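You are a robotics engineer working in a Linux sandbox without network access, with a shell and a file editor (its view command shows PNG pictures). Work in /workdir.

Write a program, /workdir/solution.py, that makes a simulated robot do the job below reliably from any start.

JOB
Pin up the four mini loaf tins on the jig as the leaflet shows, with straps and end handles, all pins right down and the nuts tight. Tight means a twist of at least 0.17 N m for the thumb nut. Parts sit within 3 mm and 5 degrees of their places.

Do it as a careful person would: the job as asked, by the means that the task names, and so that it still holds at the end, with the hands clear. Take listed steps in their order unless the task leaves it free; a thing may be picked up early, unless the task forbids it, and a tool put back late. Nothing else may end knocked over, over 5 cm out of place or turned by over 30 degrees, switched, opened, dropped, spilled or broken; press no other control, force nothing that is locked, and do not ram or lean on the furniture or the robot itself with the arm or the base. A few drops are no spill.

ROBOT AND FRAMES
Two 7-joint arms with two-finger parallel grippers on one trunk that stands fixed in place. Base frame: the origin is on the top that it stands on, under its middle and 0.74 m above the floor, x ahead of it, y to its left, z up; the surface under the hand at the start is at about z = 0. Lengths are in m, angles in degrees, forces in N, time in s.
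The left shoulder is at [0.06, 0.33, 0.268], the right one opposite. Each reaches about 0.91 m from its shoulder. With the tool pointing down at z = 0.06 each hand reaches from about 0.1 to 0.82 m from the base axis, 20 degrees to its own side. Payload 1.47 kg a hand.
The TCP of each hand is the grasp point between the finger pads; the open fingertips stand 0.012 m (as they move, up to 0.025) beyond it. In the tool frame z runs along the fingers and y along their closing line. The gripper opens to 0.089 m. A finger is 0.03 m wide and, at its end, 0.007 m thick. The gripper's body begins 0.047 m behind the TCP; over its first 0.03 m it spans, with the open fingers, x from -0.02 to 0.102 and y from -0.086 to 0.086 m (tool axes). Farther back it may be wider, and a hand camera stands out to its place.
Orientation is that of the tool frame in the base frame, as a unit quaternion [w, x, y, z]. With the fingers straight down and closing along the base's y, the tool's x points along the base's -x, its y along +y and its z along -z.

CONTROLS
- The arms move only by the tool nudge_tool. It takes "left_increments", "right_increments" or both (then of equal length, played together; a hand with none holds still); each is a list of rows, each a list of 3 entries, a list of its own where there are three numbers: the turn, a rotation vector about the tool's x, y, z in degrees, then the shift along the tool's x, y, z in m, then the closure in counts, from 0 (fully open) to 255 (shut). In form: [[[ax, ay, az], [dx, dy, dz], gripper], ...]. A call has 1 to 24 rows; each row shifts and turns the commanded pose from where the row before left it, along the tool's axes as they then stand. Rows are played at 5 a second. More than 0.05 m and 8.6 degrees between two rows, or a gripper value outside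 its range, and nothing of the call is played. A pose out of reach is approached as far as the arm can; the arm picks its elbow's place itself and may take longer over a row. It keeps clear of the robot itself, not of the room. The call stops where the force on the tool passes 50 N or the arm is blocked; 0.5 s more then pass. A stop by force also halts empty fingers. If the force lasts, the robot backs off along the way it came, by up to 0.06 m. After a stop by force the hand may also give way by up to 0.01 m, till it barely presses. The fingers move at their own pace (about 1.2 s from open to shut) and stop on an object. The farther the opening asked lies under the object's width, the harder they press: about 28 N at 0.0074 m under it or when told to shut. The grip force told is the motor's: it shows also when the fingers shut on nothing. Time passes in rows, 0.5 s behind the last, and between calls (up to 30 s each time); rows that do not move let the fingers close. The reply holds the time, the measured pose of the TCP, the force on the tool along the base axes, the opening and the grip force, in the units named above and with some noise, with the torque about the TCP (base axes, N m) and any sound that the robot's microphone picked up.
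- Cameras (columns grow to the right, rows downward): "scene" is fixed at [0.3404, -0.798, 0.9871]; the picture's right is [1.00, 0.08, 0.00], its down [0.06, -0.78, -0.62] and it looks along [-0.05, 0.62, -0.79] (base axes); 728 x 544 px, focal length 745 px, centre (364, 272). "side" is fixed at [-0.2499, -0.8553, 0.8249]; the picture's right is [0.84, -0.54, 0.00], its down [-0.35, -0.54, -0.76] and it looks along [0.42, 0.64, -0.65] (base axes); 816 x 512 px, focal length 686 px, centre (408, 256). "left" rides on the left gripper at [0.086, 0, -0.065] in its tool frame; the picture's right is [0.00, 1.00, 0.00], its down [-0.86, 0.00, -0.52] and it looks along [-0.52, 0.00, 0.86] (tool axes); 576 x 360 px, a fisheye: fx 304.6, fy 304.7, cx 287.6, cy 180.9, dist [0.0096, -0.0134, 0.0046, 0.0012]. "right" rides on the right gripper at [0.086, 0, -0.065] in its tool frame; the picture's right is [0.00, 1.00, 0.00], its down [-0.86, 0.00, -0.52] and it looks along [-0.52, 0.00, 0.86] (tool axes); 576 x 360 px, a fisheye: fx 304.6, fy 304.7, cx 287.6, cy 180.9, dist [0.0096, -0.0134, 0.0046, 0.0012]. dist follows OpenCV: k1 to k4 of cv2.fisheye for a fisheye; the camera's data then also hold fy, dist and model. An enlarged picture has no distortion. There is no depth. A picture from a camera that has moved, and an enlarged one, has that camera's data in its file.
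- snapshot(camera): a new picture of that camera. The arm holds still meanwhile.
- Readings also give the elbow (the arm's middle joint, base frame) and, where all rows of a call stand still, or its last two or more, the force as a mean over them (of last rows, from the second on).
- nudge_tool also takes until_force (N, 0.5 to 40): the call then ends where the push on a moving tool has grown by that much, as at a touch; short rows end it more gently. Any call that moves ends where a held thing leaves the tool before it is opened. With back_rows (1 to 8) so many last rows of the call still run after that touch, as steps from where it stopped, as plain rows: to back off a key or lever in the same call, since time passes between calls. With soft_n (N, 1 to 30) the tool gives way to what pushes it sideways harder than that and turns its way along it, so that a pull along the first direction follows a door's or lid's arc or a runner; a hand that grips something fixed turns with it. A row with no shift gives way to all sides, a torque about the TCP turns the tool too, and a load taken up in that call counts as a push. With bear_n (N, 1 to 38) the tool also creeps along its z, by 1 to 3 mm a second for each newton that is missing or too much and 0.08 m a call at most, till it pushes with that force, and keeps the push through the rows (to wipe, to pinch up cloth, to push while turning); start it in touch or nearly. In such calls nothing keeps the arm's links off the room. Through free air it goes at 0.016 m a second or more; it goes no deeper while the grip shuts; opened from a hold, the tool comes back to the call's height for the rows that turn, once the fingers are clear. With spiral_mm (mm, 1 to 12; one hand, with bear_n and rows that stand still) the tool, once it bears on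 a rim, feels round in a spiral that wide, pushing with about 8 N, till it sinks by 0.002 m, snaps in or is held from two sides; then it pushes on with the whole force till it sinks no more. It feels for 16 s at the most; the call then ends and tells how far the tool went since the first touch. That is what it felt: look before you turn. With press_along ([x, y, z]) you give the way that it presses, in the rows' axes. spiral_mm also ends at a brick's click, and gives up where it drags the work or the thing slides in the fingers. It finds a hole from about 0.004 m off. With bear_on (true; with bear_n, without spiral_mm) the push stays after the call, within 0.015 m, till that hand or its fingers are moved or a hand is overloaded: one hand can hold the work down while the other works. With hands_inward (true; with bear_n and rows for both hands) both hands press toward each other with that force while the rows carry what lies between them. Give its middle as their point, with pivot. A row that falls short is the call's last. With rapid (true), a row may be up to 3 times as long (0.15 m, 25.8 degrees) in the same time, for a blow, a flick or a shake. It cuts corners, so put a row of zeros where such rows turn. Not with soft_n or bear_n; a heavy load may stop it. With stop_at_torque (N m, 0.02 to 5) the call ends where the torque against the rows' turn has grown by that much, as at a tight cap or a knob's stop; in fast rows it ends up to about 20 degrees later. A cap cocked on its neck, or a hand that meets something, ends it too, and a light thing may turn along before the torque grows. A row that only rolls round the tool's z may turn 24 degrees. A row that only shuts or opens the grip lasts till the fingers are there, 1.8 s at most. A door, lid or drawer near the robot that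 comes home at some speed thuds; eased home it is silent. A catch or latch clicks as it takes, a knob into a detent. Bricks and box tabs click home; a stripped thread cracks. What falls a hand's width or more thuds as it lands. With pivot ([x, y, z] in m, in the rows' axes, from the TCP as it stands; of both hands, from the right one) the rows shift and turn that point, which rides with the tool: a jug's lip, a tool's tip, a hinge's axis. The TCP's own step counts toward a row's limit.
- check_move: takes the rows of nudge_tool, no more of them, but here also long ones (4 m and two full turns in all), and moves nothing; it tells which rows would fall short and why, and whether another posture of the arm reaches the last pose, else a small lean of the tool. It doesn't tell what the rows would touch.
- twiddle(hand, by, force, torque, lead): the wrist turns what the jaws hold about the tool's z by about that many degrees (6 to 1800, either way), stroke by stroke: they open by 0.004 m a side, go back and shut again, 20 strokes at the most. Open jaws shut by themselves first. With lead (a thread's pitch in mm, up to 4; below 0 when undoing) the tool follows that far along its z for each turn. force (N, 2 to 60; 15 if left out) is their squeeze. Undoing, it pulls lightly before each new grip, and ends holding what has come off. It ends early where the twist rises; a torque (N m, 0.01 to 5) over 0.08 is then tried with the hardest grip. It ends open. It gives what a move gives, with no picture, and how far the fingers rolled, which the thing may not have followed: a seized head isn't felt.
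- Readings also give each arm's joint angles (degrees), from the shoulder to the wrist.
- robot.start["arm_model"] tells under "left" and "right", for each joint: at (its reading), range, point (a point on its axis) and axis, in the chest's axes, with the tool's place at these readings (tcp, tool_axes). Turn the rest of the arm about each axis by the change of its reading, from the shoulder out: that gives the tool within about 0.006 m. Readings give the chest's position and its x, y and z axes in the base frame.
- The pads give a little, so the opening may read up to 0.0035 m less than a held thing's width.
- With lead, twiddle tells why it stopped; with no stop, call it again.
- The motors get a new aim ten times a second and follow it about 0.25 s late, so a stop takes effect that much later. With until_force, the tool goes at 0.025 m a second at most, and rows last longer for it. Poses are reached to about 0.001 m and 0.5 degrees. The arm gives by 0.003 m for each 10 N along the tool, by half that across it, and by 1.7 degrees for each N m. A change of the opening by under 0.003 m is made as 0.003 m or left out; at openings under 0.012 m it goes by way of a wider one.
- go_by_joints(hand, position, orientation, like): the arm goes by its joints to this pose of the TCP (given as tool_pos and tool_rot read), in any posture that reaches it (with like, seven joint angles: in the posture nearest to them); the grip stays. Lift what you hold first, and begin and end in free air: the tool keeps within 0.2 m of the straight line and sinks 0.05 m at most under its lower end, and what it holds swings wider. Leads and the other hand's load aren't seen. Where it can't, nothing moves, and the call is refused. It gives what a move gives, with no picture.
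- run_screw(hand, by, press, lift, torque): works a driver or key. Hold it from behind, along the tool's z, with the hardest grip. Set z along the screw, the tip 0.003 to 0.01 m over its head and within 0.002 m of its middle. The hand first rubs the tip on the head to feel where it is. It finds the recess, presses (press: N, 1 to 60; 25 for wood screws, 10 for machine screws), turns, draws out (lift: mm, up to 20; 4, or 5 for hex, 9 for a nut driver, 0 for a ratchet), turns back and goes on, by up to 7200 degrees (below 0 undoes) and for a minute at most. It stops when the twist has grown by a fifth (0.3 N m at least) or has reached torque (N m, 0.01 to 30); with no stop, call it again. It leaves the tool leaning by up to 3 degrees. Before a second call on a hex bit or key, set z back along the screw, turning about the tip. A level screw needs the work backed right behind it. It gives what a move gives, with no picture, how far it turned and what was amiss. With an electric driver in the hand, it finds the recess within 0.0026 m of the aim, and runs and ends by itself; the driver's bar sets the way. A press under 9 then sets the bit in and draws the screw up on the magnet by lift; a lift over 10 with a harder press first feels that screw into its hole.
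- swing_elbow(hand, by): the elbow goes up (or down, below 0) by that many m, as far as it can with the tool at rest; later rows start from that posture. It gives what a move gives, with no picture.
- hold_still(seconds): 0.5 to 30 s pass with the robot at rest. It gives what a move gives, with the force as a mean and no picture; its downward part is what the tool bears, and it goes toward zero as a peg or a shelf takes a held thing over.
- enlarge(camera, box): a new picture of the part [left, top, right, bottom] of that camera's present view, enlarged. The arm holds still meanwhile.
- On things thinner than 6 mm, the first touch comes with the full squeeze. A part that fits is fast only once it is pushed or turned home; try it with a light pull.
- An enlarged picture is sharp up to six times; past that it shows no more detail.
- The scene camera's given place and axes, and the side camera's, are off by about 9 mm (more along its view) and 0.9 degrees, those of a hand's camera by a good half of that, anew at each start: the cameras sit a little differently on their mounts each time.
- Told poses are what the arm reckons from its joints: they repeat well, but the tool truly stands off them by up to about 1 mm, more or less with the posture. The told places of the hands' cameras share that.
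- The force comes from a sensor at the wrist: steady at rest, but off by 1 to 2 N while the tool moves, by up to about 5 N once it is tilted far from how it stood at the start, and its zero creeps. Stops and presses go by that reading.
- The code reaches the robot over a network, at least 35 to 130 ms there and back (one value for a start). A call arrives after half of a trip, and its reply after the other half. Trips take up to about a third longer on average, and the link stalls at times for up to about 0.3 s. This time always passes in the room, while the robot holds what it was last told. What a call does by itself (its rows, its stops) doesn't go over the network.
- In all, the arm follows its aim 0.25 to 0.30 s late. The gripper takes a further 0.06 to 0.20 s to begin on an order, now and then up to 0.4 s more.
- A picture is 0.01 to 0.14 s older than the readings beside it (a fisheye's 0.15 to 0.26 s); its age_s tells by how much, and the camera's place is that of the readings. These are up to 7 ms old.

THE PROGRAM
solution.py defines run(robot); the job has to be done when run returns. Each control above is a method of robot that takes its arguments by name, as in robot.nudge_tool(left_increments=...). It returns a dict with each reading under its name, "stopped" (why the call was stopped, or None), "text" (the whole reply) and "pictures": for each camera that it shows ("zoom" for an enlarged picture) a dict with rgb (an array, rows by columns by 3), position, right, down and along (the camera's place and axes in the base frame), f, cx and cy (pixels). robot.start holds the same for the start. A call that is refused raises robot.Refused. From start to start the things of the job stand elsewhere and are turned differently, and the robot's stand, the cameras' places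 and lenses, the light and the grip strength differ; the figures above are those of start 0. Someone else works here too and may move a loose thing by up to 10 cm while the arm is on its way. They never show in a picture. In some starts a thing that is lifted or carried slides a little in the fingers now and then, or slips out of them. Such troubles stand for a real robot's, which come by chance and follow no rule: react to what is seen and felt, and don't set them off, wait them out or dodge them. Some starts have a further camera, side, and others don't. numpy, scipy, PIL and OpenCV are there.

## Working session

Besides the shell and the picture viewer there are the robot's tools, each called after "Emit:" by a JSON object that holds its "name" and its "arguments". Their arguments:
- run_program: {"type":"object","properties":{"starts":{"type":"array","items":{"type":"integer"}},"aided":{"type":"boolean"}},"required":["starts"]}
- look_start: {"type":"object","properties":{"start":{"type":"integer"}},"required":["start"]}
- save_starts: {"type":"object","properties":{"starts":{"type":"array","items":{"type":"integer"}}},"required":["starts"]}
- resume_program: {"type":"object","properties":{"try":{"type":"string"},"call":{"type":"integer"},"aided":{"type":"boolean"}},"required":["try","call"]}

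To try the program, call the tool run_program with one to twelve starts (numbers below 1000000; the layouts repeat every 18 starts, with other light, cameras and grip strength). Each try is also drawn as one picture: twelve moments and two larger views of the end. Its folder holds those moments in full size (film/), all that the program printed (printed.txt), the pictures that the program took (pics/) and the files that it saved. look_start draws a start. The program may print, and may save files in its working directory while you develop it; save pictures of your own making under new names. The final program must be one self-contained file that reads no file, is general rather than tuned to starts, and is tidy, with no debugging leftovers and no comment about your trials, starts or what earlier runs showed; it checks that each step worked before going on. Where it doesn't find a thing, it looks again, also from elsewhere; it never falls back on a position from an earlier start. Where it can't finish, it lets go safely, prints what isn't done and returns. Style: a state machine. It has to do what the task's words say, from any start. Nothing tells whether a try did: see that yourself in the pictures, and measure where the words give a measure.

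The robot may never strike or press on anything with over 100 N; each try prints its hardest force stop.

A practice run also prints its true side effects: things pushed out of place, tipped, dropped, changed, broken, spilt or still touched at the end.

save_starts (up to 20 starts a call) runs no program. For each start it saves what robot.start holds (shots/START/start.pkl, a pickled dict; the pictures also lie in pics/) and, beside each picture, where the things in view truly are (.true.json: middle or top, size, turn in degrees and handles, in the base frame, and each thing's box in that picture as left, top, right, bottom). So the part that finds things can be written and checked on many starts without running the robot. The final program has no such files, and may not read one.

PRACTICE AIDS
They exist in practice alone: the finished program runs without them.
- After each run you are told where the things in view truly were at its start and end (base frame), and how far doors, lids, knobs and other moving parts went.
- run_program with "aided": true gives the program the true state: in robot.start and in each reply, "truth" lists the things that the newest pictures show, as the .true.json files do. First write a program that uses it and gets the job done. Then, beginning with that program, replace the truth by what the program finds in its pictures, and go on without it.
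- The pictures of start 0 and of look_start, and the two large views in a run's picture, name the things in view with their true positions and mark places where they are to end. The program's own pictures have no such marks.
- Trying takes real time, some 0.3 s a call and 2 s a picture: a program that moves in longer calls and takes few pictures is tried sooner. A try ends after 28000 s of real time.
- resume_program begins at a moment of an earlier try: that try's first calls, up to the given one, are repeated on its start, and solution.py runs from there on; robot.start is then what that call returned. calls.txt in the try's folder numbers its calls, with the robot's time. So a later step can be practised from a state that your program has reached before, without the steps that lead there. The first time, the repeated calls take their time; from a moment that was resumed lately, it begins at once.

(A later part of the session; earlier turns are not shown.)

View /workdir/w/scenes0.png

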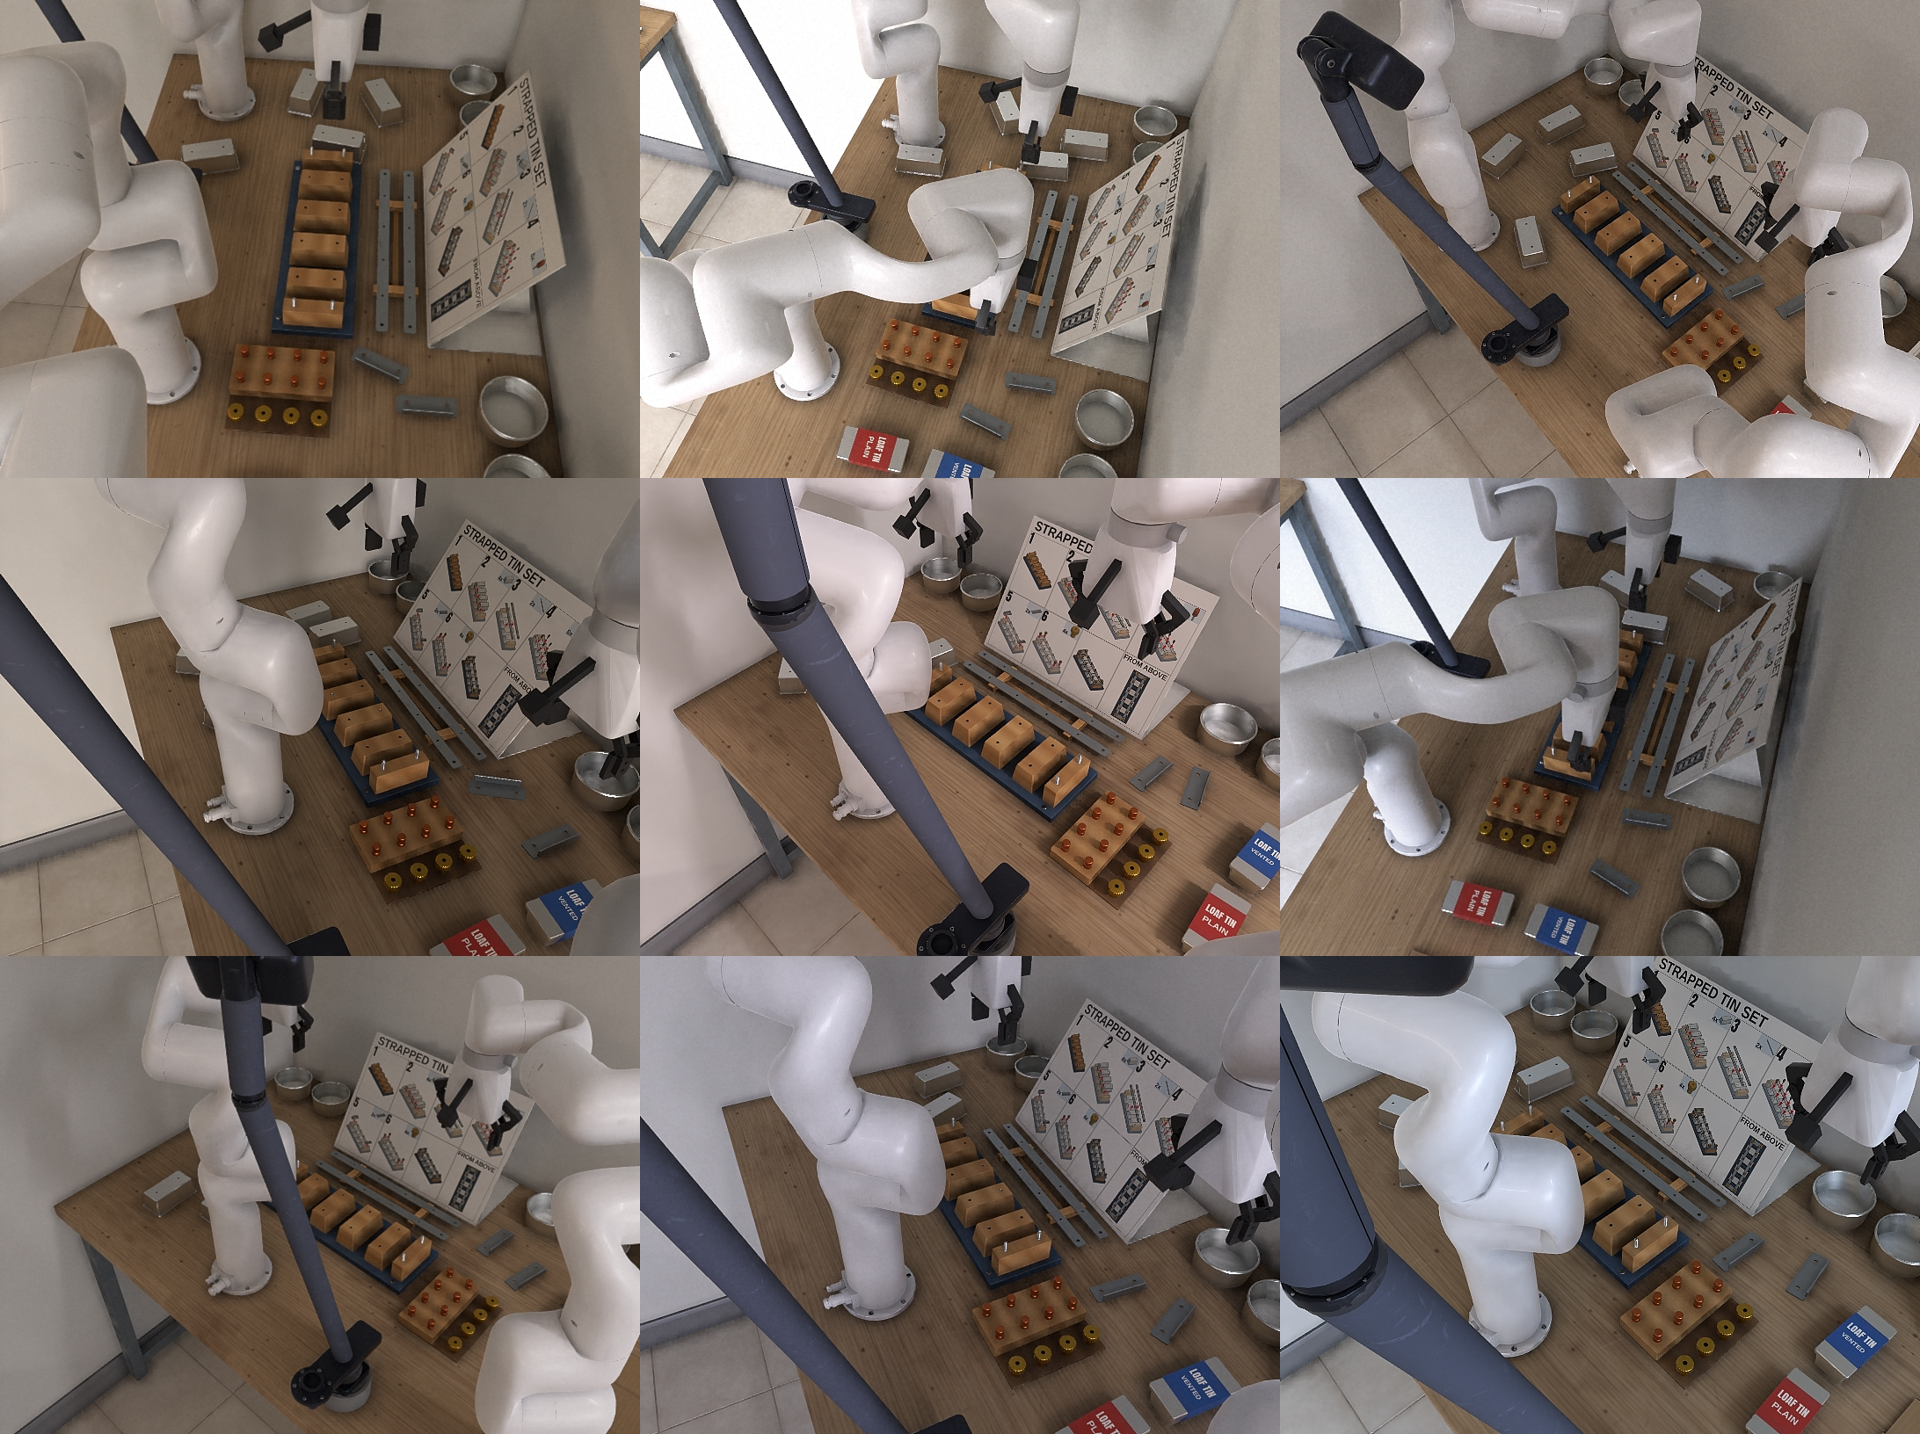

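View /workdir/w/scenes1.png

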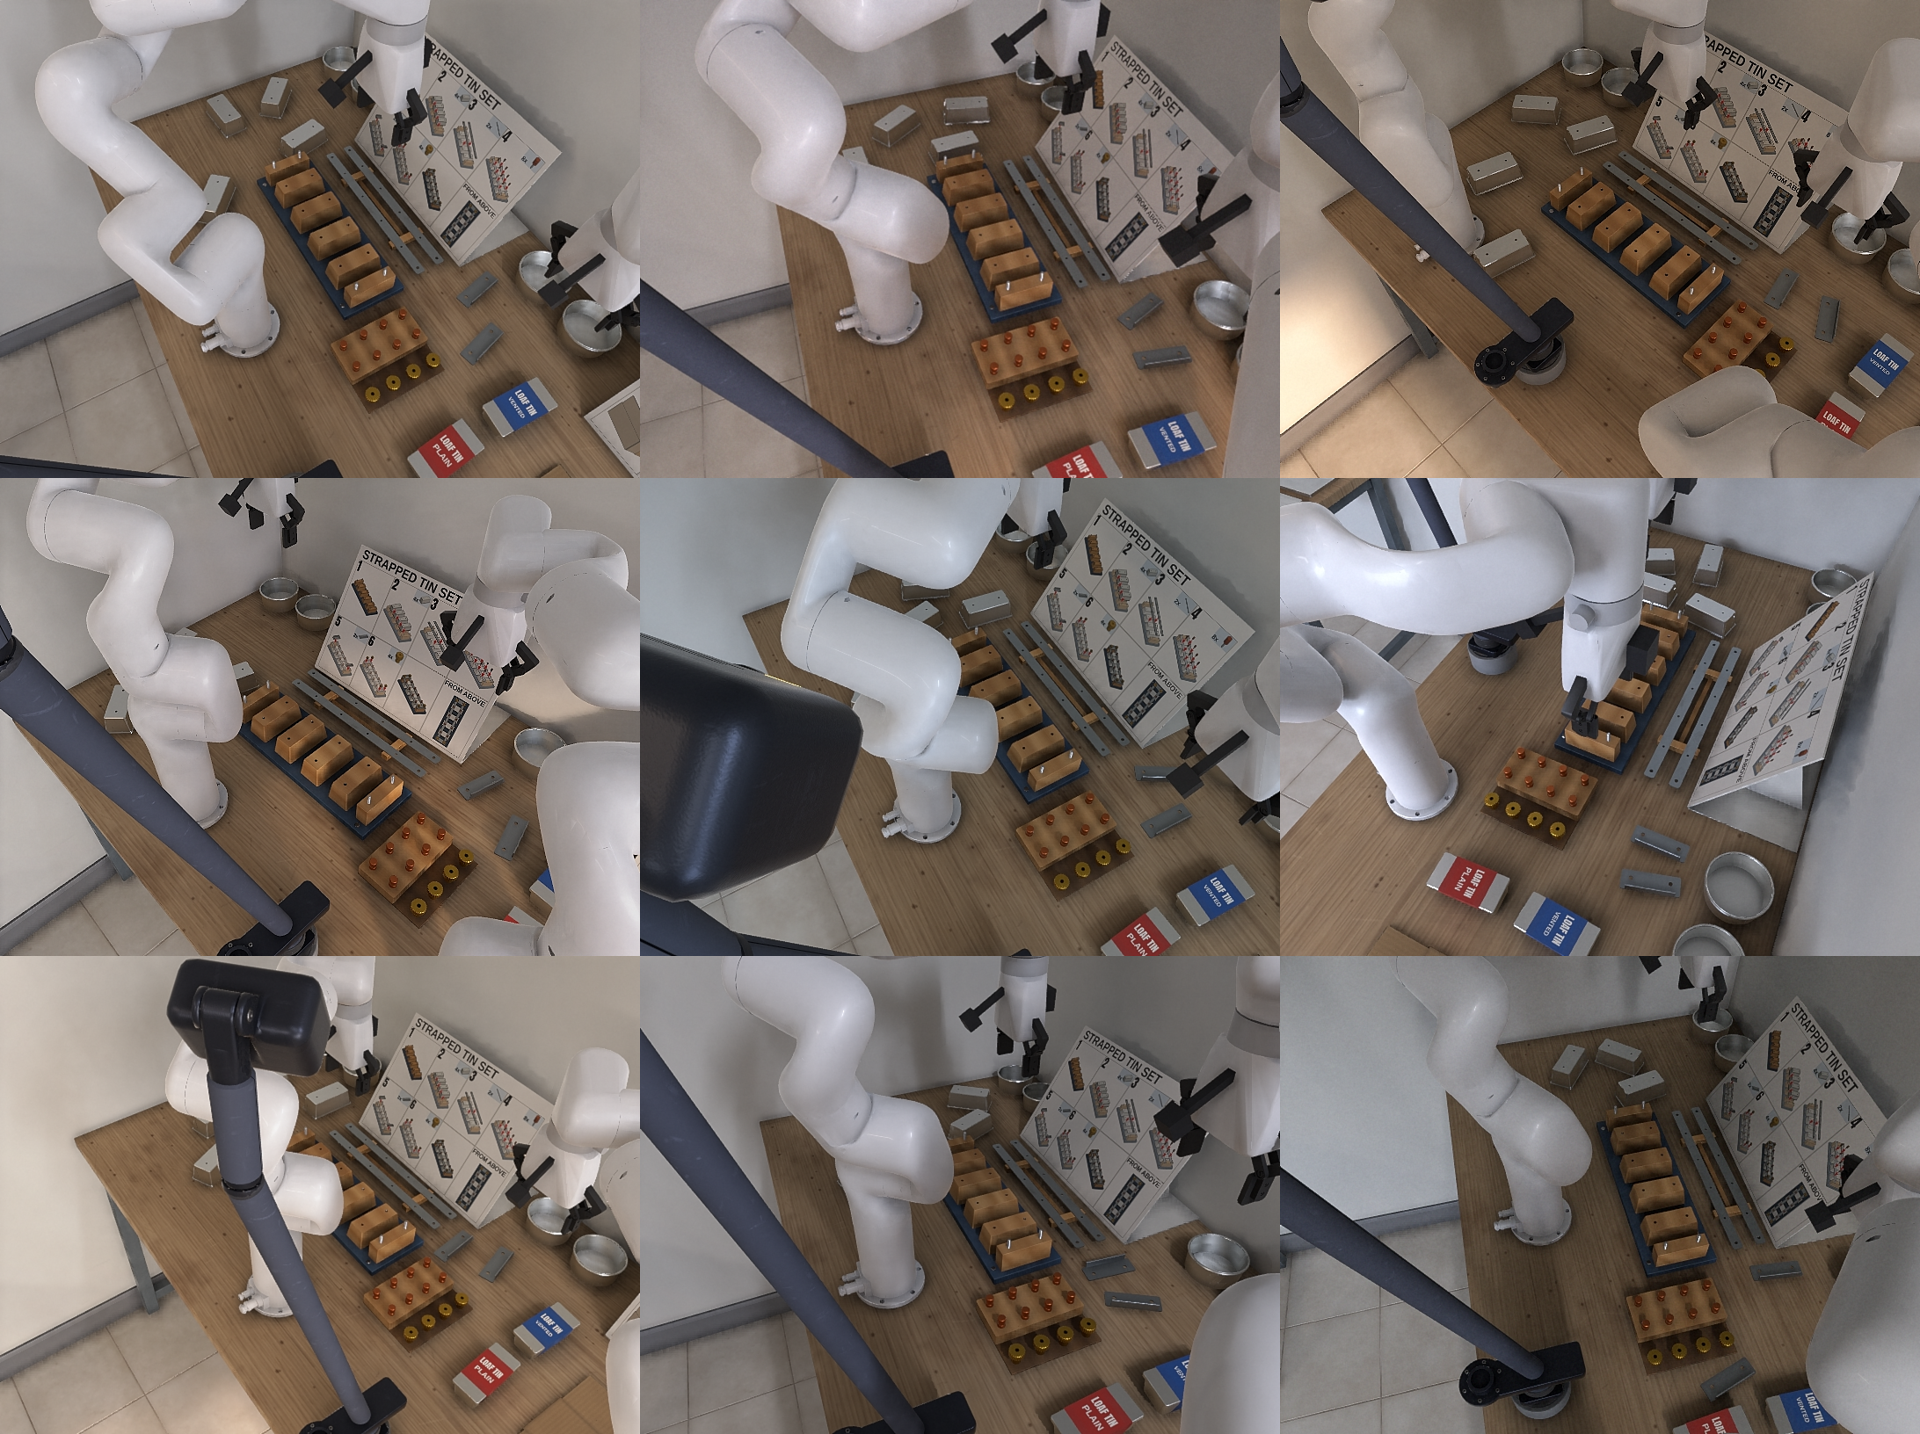

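```bash
cd /workdir; cat > w/base.py <<'E'
import numpy as np, cv2, pickle, time
from scipy.spatial.transform import Rotation as Rot
from PIL import Image

def q2R(q): return Rot.from_quat([q[1],q[2],q[3],q[0]]).as_matrix()
def down(yaw=0.0, pitch=0.0):
    R0=np.diag([-1.,1,-1])
    return Rot.from_euler('z',yaw,degrees=True).as_matrix()@Rot.from_euler('y',pitch,degrees=True).as_matrix()@R0
class Arm:
    def __init__(s,robot,side):
        s.r=robot; s.side=side; s.last=robot.start; s.sync(); s.g=0
    def sync(s):
        s.p=np.array(s.last[s.side+'_tool_pos']); s.R=q2R(s.last[s.side+'_tool_rot'])
    def rows(s,p,R,step=0.04,astep=8,g=None):
        g=s.g if g is None else g
        rv=Rot.from_matrix(s.R.T@R).as_rotvec(degrees=True)
        n=max(1,int(np.ceil(np.linalg.norm(p-s.p)/step)),int(np.ceil(np.linalg.norm(rv)/astep)))
        rows=[];Rc=s.R
        for i in range(n):
            rows.append([(rv/n).tolist(),(Rc.T@(p-s.p)/n).tolist(),g])
            Rc=Rc@Rot.from_rotvec(rv/n,degrees=True).as_matrix()
        return rows
    def go(s,p,R=None,step=0.04,g=None,**kw):
        p=np.array(p,float); R=s.R if R is None else R
        rows=s.rows(p,R,step,g=g)
        if g is not None: s.g=g
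        for i in range(0,len(rows),24):
            s.last=s.r.nudge_tool(**{s.side+'_increments':rows[i:i+24]},**kw)
            if s.last['stopped']: print('stopped',s.last['stopped']); break
        s.sync()
        print(s.side,'go',p,'->',s.p,s.last['t'],list(s.last.get('pictures',{})))
        return s.last
E
cat w/base.py > solution.py; cat >> solution.py <<'E'
def run(robot):
    L=Arm(robot,'left')
    r=L.go([0.38,-0.05,0.30],down(0,-15))
    print(r['text']); print(r.keys())
    r=robot.snapshot(camera='left'); print(r['text'])
    for box in ([140,60,290,210],[286,60,436,210],[140,170,290,320],[286,170,436,320]):
        r=robot.enlarge(camera='left',box=box)
        print({k:(v if k!='rgb' else v.shape) for k,v in r['pictures']['zoom'].items()})
    print(r['text'])
    L.go([0.33,-0.05,0.30],down(0,0))
    L.go([0.34,-0.05,0.2],down(0,20))
    r=robot.snapshot(camera='left')
    r=robot.enlarge(camera='left',box=[0,0,576,360])
    print({k:(v if k!='rgb' else v.shape) for k,v in r['pictures']['zoom'].items()})
    r=robot.enlarge(camera='scene',box=[300,280,420,400])
    print({k:(v if k!='rgb' else v.shape) for k,v in r['pictures']['zoom'].items()})
    r=robot.enlarge(camera='scene',box=[400,380,530,490])
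    r=robot.enlarge(camera='scene',box=[250,380,390,500])
    r=robot.enlarge(camera='scene',box=[320,70,460,210])
E
```

```text
(no output)
```

Emit:
{"name": "run_program", "arguments": {"starts": [0], "aided": true}}

```text
start 0: the program ran to its end; ended at 5 s after 14 calls; force stops 0; side effects: none; picture: runs/002_start0/film.png
truly, at the start (base frame, m): mini loaf tin middle [0.055, 0.139, 0.021], turned -73.0 degrees; mini loaf tin middle [0.237, 0.362, 0.021], turned 168.0 degrees; mini loaf tin middle [0.317, 0.203, 0.021], turned -100.0 degrees; mini loaf tin middle [0.407, 0.342, 0.021], turned 24.0 degrees; flat strap middle [0.418, -0.05, 0.015], turned -90.0 degrees; flat strap middle [0.466, -0.05, 0.015], turned -90.0 degrees; tack pin middle [0.195, -0.305, 0.025], turned -90.0 degrees; tack pin middle [0.195, -0.35, 0.025], turned -90.0 degrees; tack pin middle [0.238, -0.305, 0.025], turned -90.0 degrees; tack pin middle [0.238, -0.35, 0.025], turned -90.0 degrees; tack pin middle [0.281, -0.305, 0.025], turned -90.0 degrees; tack pin middle [0.281, -0.35, 0.025], turned -90.0 degrees; tack pin middle [0.324, -0.305, 0.025], turned -90.0 degrees; tack pin middle [0.324, -0.35, 0.025], turned -90.0 degrees; end handle middle [0.418, -0.294, 0.009], turned -114.0 degrees; end handle middle [0.493, -0.36, 0.009], turned -90.0 degrees
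truly, at the end (base frame, m): mini loaf tin middle [0.055, 0.139, 0.021], turned -73.0 degrees; mini loaf tin middle [0.237, 0.362, 0.021], turned 168.0 degrees; mini loaf tin middle [0.317, 0.203, 0.021], turned -100.0 degrees; mini loaf tin middle [0.407, 0.342, 0.021], turned 24.0 degrees; flat strap middle [0.418, -0.05, 0.015], turned -90.0 degrees; flat strap middle [0.466, -0.05, 0.015], turned -90.0 degrees; tack pin middle [0.195, -0.305, 0.025], turned -90.0 degrees; tack pin middle [0.195, -0.35, 0.025], turned -90.0 degrees; tack pin middle [0.238, -0.305, 0.025], turned -90.0 degrees; tack pin middle [0.238, -0.35, 0.025], turned -90.0 degrees; tack pin middle [0.281, -0.305, 0.025], turned -90.0 degrees; tack pin middle [0.281, -0.35, 0.025], turned -90.0 degrees; tack pin middle [0.324, -0.305, 0.025], turned -90.0 degrees; tack pin middle [0.324, -0.35, 0.025], turned -90.0 degrees; end handle middle [0.418, -0.294, 0.009], turned -114.0 degrees; end handle middle [0.493, -0.36, 0.009], turned -90.0 degrees
0.1, -0.1, 0.0]
right_moment: [0.01, -0.02, 0.0]
right_width: 0.0887
right_grip_force: 0.0
right_joint angles: [-68.7, -15.2, -2.5, 115.8, -0.6, 79.4, 109.0]
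right_elbow: [0.048, -0.306, 0.5651]
left joints allow a turn about the tool's z of: [50.0, -290.0]
chest position: [-0.0, 0.0, 0.268]
chest axes: [[1.0, 0.0, 0.0], [0.0, 1.0, 0.0], [0.0, 0.0, 1.0]]
dict_keys(['stopped', 'text', 't', 'left_tool_pos', 'left_tool_rot', 'left_wrist_force', 'left_moment', 'left_width', 'left_grip_force', 'left_joint angles', 'left_elbow', 'right_tool_pos', 'right_tool_rot', 'right_wrist_force', 'right_moment', 'right_width', 'right_grip_force', 'right_joint angles', 'right_elbow', "left joints allow a turn about the tool's z of", 'chest position', 'chest axes', 'truth', 'pictures'])
taken
{'position': array([ 0.2788, -0.0511,  0.3404]), 'right': array([-2.3e-03,  1.0e+00, -5.0e-04]), 'down': array([0.697 , 0.0019, 0.7171]), 'along': array([ 0.7171,  0.0012, -0.697 ]), 'f': 1016.8, 'cx': 567.2, 'cy': 467.3, 'age_s': 0.26, 'rgb': (576, 576, 3)}
{'position': array([ 0.2788, -0.0511,  0.3403]), 'right': array([-2.1e-03,  1.0e+00, -6.0e-04]), 'down': array([0.6968, 0.0019, 0.7173]), 'along': array([ 0.7173,  0.001 , -0.6968]), 'f': 1016.0, 'cx': 5.3, 'cy': 467.3, 'age_s': 0.24, 'rgb': (576, 576, 3)}
{'position': array([ 0.2788, -0.051 ,  0.3404]), 'right': array([-1.9e-03,  1.0e+00, -7.0e-04]), 'down': array([0.6966, 0.0018, 0.7174]), 'along': array([ 0.7174,  0.0008, -0.6966]), 'f': 995.6, 'cx': 567.3, 'cy': 39.8, 'age_s': 0.23, 'rgb': (576, 576, 3)}
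{'position': array([ 0.2789, -0.051 ,  0.3404]), 'right': array([-2.e-03,  1.e+00, -7.e-04]), 'down': array([0.6966, 0.0018, 0.7175]), 'along': array([ 0.7175,  0.0009, -0.6966]), 'f': 994.0, 'cx': 5.6, 'cy': 40.0, 'age_s': 0.244, 'rgb': (576, 576, 3)}
3.26 times; it has an f, cx and cy of its own
left go [ 0.33 -0.05  0.3 ] -> [ 0.3301 -0.0504  0.2996] 2.8 []
left go [ 0.34 -0.05  0.2 ] -> [ 0.3411 -0.0488  0.2004] 4.0 []
{'position': array([ 0.2812, -0.0496,  0.2905]), 'right': array([-5.3e-03,  1.0e+00,  8.0e-04]), 'down': array([0.9815, 0.0051, 0.1914]), 'along': array([ 0.1913,  0.0019, -0.9815]), 'f': 167.5, 'cx': 286.9, 'cy': 289.1, 'age_s': 0.252, 'rgb': (576, 576, 3)}
{'position': array([ 0.3404, -0.798 ,  0.9871]), 'right': array([0.9966, 0.0818, 0.    ]), 'down': array([ 0.0643, -0.7839, -0.6176]), 'along': array([-0.0505,  0.6155, -0.7865]), 'f': 3376.6, 'cx': 382.1, 'cy': -36.3, 'age_s': 0.038, 'rgb': (544, 728, 3)}
```

```bash
cd /workdir; ls runs/002_start0 runs/002_start0/pics; cat runs/002_start0/calls.txt; python3 -c "
from PIL import Image
import glob
fs=sorted(glob.glob('runs/002_start0/pics/*zoom*.png'))
print(fs)
W=Image.new('RGB',(1152,1152))
for k,f in enumerate(fs[:4]): W.paste(Image.open(f),((k%2)*576,(k//2)*576))
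W.rotate(180).save('w/a.png')
W=Image.new('RGB',(1456,1088))
for k,f in enumerate(fs[5:9]): W.paste(Image.open(f),((k%2)*728,(k//2)*544))
W.save('w/b.png')
"
```

```text
runs/002_start0:
calls.txt
film
film.png
pics
printed.txt
solution.py

runs/002_start0/pics:
000_left.json
000_left.png
000_right.json
000_right.png
000_scene.json
000_scene.png
000_side.json
000_side.png
002_left.json
002_left.png
003_zoom.json
003_zoom.png
004_zoom.json
004_zoom.png
005_zoom.json
005_zoom.png
006_zoom.json
006_zoom.png
009_left.json
009_left.png
010_zoom.json
010_zoom.png
011_zoom.json
011_zoom.png
012_zoom.json
012_zoom.png
013_zoom.json
013_zoom.png
014_zoom.json
014_zoom.png
1 1.4 s nudge_tool
2 1.4 s snapshot
3 1.5 s enlarge
4 1.6 s enlarge
5 1.7 s enlarge
6 1.8 s enlarge
7 2.8 s nudge_tool
8 4.0 s nudge_tool
9 4.1 s snapshot
10 4.2 s enlarge
11 4.3 s enlarge
12 4.3 s enlarge
13 4.4 s enlarge
14 4.5 s enlarge
['runs/002_start0/pics/003_zoom.png', 'runs/002_start0/pics/004_zoom.png', 'runs/002_start0/pics/005_zoom.png', 'runs/002_start0/pics/006_zoom.png', 'runs/002_start0/pics/010_zoom.png', 'runs/002_start0/pics/011_zoom.png', 'runs/002_start0/pics/012_zoom.png', 'runs/002_start0/pics/013_zoom.png', 'runs/002_start0/pics/014_zoom.png']
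```

View /workdir/w/a.png

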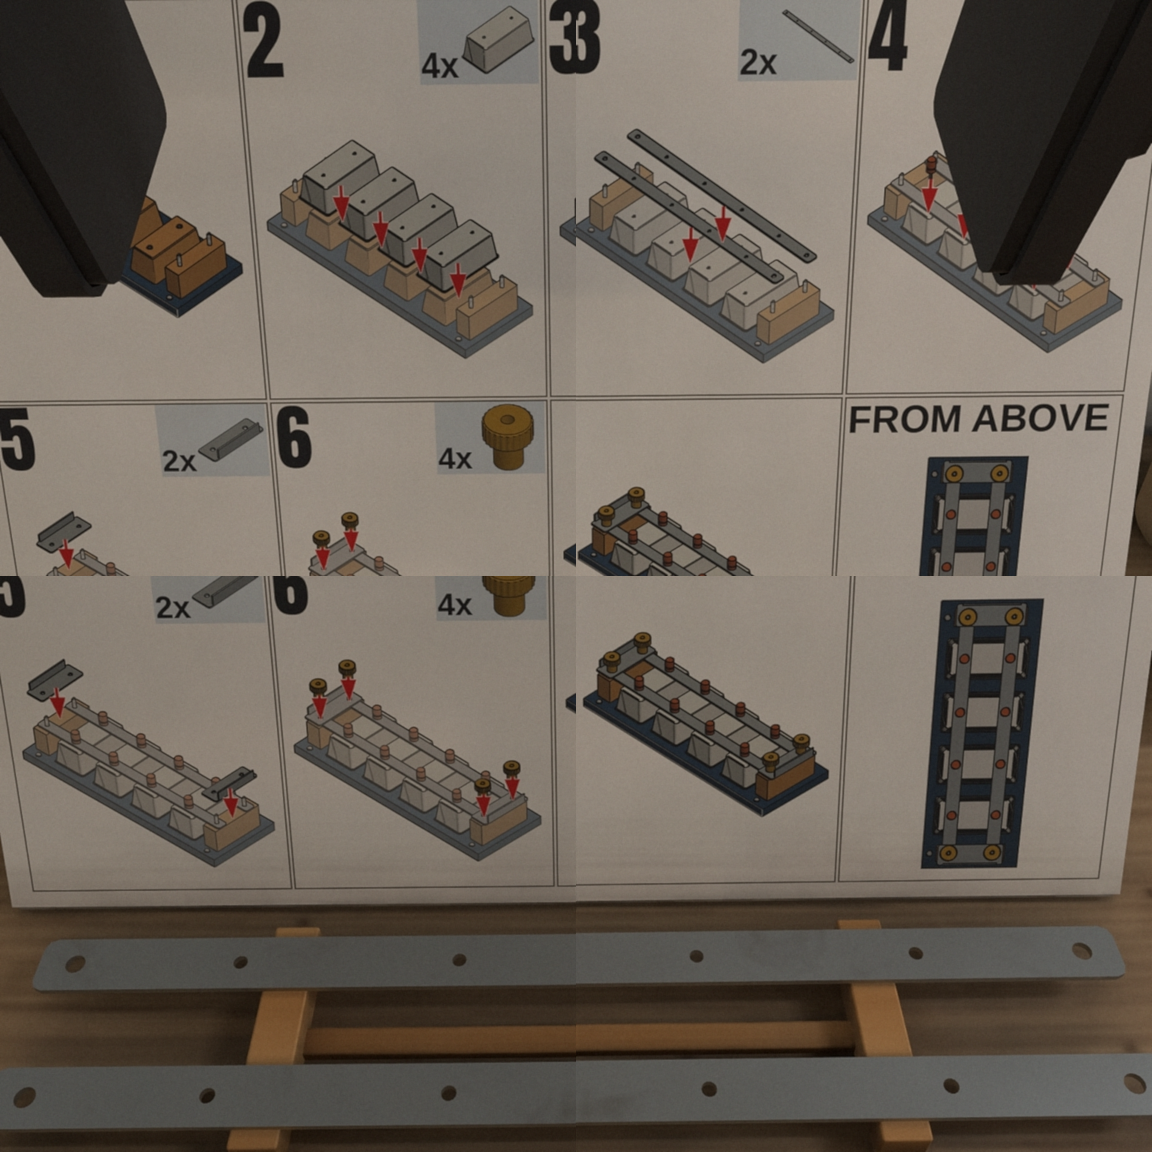

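View /workdir/w/b.png

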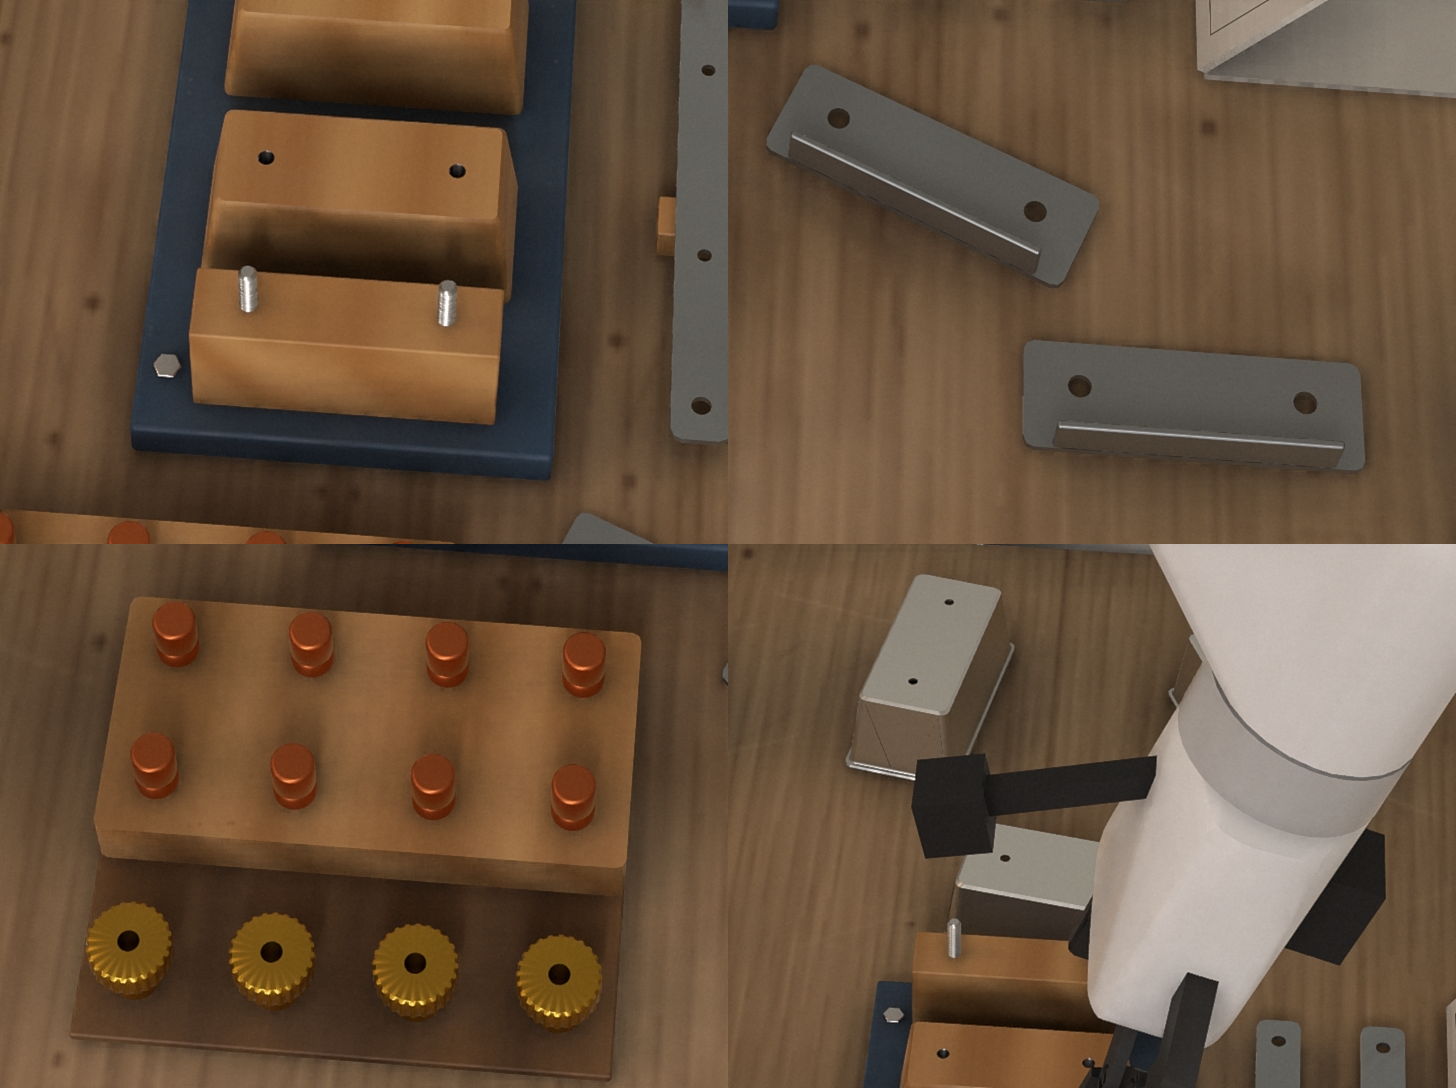

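```bash
cd /workdir; cat w/base.py > solution.py; cat >> solution.py <<'E'
def zoom(robot,cam,box): return robot.enlarge(camera=cam,box=box)
def run(robot):
    L=Arm(robot,'left'); Rr=Arm(robot,'right')
    r=L.go([0.42,-0.0,0.26],down(0,-15))
    robot.snapshot(camera='left')
    for box in ([160,100,280,220],[280,100,400,220],[400,100,520,220],[170,200,330,360]):
        zoom(robot,'left',box)
    L.go([0.33,-0.05,0.30],down(0,0))
    for y in (-0.17,-0.05,0.07):
        L.go([0.34,y,0.17],down(0,25))
        robot.snapshot(camera='left')
        zoom(robot,'left',[178,70,398,290])
    L.go([0.34,0.2,0.25],down(0,0))
    for p,R in (([0.33,-0.35,0.15],down(0,25)),([0.5,-0.33,0.15],down(0,25))):
        Rr.go([0.3,-0.5,0.3],down(0,0))
        Rr.go(p,R)
        robot.snapshot(camera='right')
        zoom(robot,'right',[148,40,428,320])
    Rr.go([0.35,-0.5,0.3],down(0,0))
    Rr.go([0.28,-0.47,0.10],down(90,-25))
    robot.snapshot(camera='right')
    zoom(robot,'right',[148,40,428,320])
    Rr.go([0.3,-0.5,0.25],down(0,0))
    for g in (0,50,100,150,200,230,255):
        r=robot.nudge_tool(right_increments=[[[0,0,0],[0,0,0],g]]*3)
        print(g,r['right_width'],r['right_grip_force'],r['t'])
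        robot.snapshot(camera='right')
    print(robot.check_move(right_increments=[[[0,0,0],[0,0.9,0],0]]))
E
```

```text
(no output)
```

Emit:
{"name": "run_program", "arguments": {"starts": [0]}}

```text
start 0: the program ran to its end; ended at 42 s after 45 calls; force stops 0; side effects: none; picture: runs/003_start0/film.png
truly, at the start (base frame, m): mini loaf tin middle [0.055, 0.139, 0.021], turned -73.0 degrees; mini loaf tin middle [0.237, 0.362, 0.021], turned 168.0 degrees; mini loaf tin middle [0.317, 0.203, 0.021], turned -100.0 degrees; mini loaf tin middle [0.407, 0.342, 0.021], turned 24.0 degrees; flat strap middle [0.418, -0.05, 0.015], turned -90.0 degrees; flat strap middle [0.466, -0.05, 0.015], turned -90.0 degrees; tack pin middle [0.195, -0.305, 0.025], turned -90.0 degrees; tack pin middle [0.195, -0.35, 0.025], turned -90.0 degrees; tack pin middle [0.238, -0.305, 0.025], turned -90.0 degrees; tack pin middle [0.238, -0.35, 0.025], turned -90.0 degrees; tack pin middle [0.281, -0.305, 0.025], turned -90.0 degrees; tack pin middle [0.281, -0.35, 0.025], turned -90.0 degrees; tack pin middle [0.324, -0.305, 0.025], turned -90.0 degrees; tack pin middle [0.324, -0.35, 0.025], turned -90.0 degrees; end handle middle [0.418, -0.294, 0.009], turned -114.0 degrees; end handle middle [0.493, -0.36, 0.009], turned -90.0 degrees
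truly, at the end (base frame, m): mini loaf tin middle [0.055, 0.139, 0.021], turned -73.0 degrees; mini loaf tin middle [0.237, 0.362, 0.021], turned 168.0 degrees; mini loaf tin middle [0.317, 0.203, 0.021], turned -100.0 degrees; mini loaf tin middle [0.407, 0.342, 0.021], turned 24.0 degrees; flat strap middle [0.418, -0.05, 0.015], turned -90.0 degrees; flat strap middle [0.466, -0.05, 0.015], turned -90.0 degrees; tack pin middle [0.195, -0.305, 0.025], turned -90.0 degrees; tack pin middle [0.195, -0.35, 0.025], turned -90.0 degrees; tack pin middle [0.238, -0.305, 0.025], turned -90.0 degrees; tack pin middle [0.238, -0.35, 0.025], turned -90.0 degrees; tack pin middle [0.281, -0.305, 0.025], turned -90.0 degrees; tack pin middle [0.281, -0.35, 0.025], turned -90.0 degrees; tack pin middle [0.324, -0.305, 0.025], turned -90.0 degrees; tack pin middle [0.324, -0.35, 0.025], turned -90.0 degrees; end handle middle [0.418, -0.294, 0.009], turned -114.0 degrees; end handle middle [0.493, -0.36, 0.009], turned -90.0 degrees
left go [ 0.42 -0.    0.26] -> [4.192e-01 3.000e-04 2.594e-01] 1.5 []
left go [ 0.33 -0.05  0.3 ] -> [ 0.33   -0.0504  0.2999] 3.1 []
left go [ 0.34 -0.17  0.17] -> [ 0.3398 -0.1696  0.1696] 4.9 []
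left go [ 0.34 -0.05  0.17] -> [ 0.3395 -0.0494  0.17  ] 6.5 []
left go [0.34 0.07 0.17] -> [0.3403 0.0706 0.1701] 7.8 []
left go [0.34 0.2  0.25] -> [0.3407 0.1989 0.2509] 10.2 []
right go [ 0.3 -0.5  0.3] -> [ 0.2999 -0.4996  0.2999] 12.2 []
right go [ 0.33 -0.35  0.15] -> [ 0.3302 -0.3511  0.1491] 14.9 []
right go [ 0.3 -0.5  0.3] -> [ 0.3002 -0.4983  0.3005] 17.6 []
right go [ 0.5  -0.33  0.15] -> [ 0.4999 -0.3313  0.1515] 21.5 []
right go [ 0.35 -0.5   0.3 ] -> [ 0.3508 -0.4988  0.3003] 24.4 []
right go [ 0.28 -0.47  0.1 ] -> [ 0.28   -0.4682  0.0996] 27.6 []
right go [ 0.3  -0.5   0.25] -> [ 0.2998 -0.5004  0.2506] 30.9 []
0 0.0887 0.0 32.1
50 0.0721 0.0 33.8
100 0.0541 0.1 35.5
150 0.0367 0.0 37.2
200 0.0189 0.0 38.9
230 0.008 0.0 40.6
255 0.0 22.9 42.1
{'stopped': None, 'text': "right hand would fall short: row 1 (row 1: the arm would meet the robot's body; short by 0.478 m and 0.0 degrees; no clear posture reaches the last pose from here)", 'right hand would fall short': "row 1 (row 1: the arm would meet the robot's body; short by 0.478 m and 0.0 degrees; no clear posture reaches the last pose from here)", 'pictures': {}}
```

```bash
cd /workdir; ls runs; cat runs/003_start0/printed.txt; ls runs/003_start0/pics/*.png
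```

```text
002_start0
003_start0
left go [ 0.42 -0.    0.26] -> [4.192e-01 3.000e-04 2.594e-01] 1.5 []
left go [ 0.33 -0.05  0.3 ] -> [ 0.33   -0.0504  0.2999] 3.1 []
left go [ 0.34 -0.17  0.17] -> [ 0.3398 -0.1696  0.1696] 4.9 []
left go [ 0.34 -0.05  0.17] -> [ 0.3395 -0.0494  0.17  ] 6.5 []
left go [0.34 0.07 0.17] -> [0.3403 0.0706 0.1701] 7.8 []
left go [0.34 0.2  0.25] -> [0.3407 0.1989 0.2509] 10.2 []
right go [ 0.3 -0.5  0.3] -> [ 0.2999 -0.4996  0.2999] 12.2 []
right go [ 0.33 -0.35  0.15] -> [ 0.3302 -0.3511  0.1491] 14.9 []
right go [ 0.3 -0.5  0.3] -> [ 0.3002 -0.4983  0.3005] 17.6 []
right go [ 0.5  -0.33  0.15] -> [ 0.4999 -0.3313  0.1515] 21.5 []
right go [ 0.35 -0.5   0.3 ] -> [ 0.3508 -0.4988  0.3003] 24.4 []
right go [ 0.28 -0.47  0.1 ] -> [ 0.28   -0.4682  0.0996] 27.6 []
right go [ 0.3  -0.5   0.25] -> [ 0.2998 -0.5004  0.2506] 30.9 []
0 0.0887 0.0 32.1
50 0.0721 0.0 33.8
100 0.0541 0.1 35.5
150 0.0367 0.0 37.2
200 0.0189 0.0 38.9
230 0.008 0.0 40.6
255 0.0 22.9 42.1
{'stopped': None, 'text': "right hand would fall short: row 1 (row 1: the arm would meet the robot's body; short by 0.478 m and 0.0 degrees; no clear posture reaches the last pose from here)", 'right hand would fall short': "row 1 (row 1: the arm would meet the robot's body; short by 0.478 m and 0.0 degrees; no clear posture reaches the last pose from here)", 'pictures': {}}
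runs/003_start0/pics/000_left.png
runs/003_start0/pics/000_right.png
runs/003_start0/pics/000_scene.png
runs/003_start0/pics/000_side.png
runs/003_start0/pics/002_left.png
runs/003_start0/pics/003_zoom.png
runs/003_start0/pics/004_zoom.png
runs/003_start0/pics/005_zoom.png
runs/003_start0/pics/006_zoom.png
runs/003_start0/pics/009_left.png
runs/003_start0/pics/011_zoom.png
runs/003_start0/pics/013_left.png
runs/003_start0/pics/014_zoom.png
runs/003_start0/pics/016_left.png
runs/003_start0/pics/017_zoom.png
runs/003_start0/pics/022_right.png
runs/003_start0/pics/023_zoom.png
runs/003_start0/pics/027_right.png
runs/003_start0/pics/028_zoom.png
runs/003_start0/pics/032_right.png
runs/003_start0/pics/033_zoom.png
runs/003_start0/pics/037_right.png
runs/003_start0/pics/039_right.png
runs/003_start0/pics/041_right.png
runs/003_start0/pics/044_right.png
runs/003_start0/pics/046_right.png
runs/003_start0/pics/048_right.png
runs/003_start0/pics/050_right.png
```

```bash
cd /workdir; cat > w/mont.py <<'E'
import sys
from PIL import Image, ImageDraw
out,cols,scale=sys.argv[1],int(sys.argv[2]),float(sys.argv[3]); fs=sys.argv[4:]
ims=[Image.open(f).convert('RGB') for f in fs]
ims=[i.resize((int(i.width*scale),int(i.height*scale)),Image.LANCZOS) for i in ims]
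w=max(i.width for i in ims);h=max(i.height for i in ims)
W=Image.new('RGB',(w*cols,h*((len(ims)+cols-1)//cols)))
d=ImageDraw.Draw(W)
for k,i in enumerate(ims):
    W.paste(i,((k%cols)*w,(k//cols)*h)); d.text(((k%cols)*w+3,(k//cols)*h+3),'/'.join(fs[k].split('/')[-3::2]),fill=(255,255,0))
W.save(out)
E
P=runs/003_start0/pics; python3 w/mont.py w/a.png 3 1 $P/00[3456]_zoom.png $P/011_zoom.png $P/014_zoom.png;  python3 w/mont.py w/b.png 3 1 $P/0{23,28,33}_zoom.png $P/0{37,44,50}_right.png; cat runs/003_start0/calls.txt | tail -30
```

```text
16 8.0 s enlarge
17 10.2 s nudge_tool
18 12.2 s nudge_tool
19 14.9 s nudge_tool
20 14.9 s snapshot
21 15.0 s enlarge
22 17.6 s nudge_tool
23 21.5 s nudge_tool
24 21.5 s snapshot
25 21.6 s enlarge
26 24.4 s nudge_tool
27 27.6 s nudge_tool
28 27.6 s snapshot
29 27.7 s enlarge
30 30.9 s nudge_tool
31 32.1 s nudge_tool
32 32.2 s snapshot
33 33.8 s nudge_tool
34 33.9 s snapshot
35 35.5 s nudge_tool
36 35.6 s snapshot
37 37.2 s nudge_tool
38 37.3 s snapshot
39 38.9 s nudge_tool
40 39.0 s snapshot
41 40.6 s nudge_tool
42 40.6 s snapshot
43 42.1 s nudge_tool
44 42.1 s snapshot
45 42.2 s check_move
```

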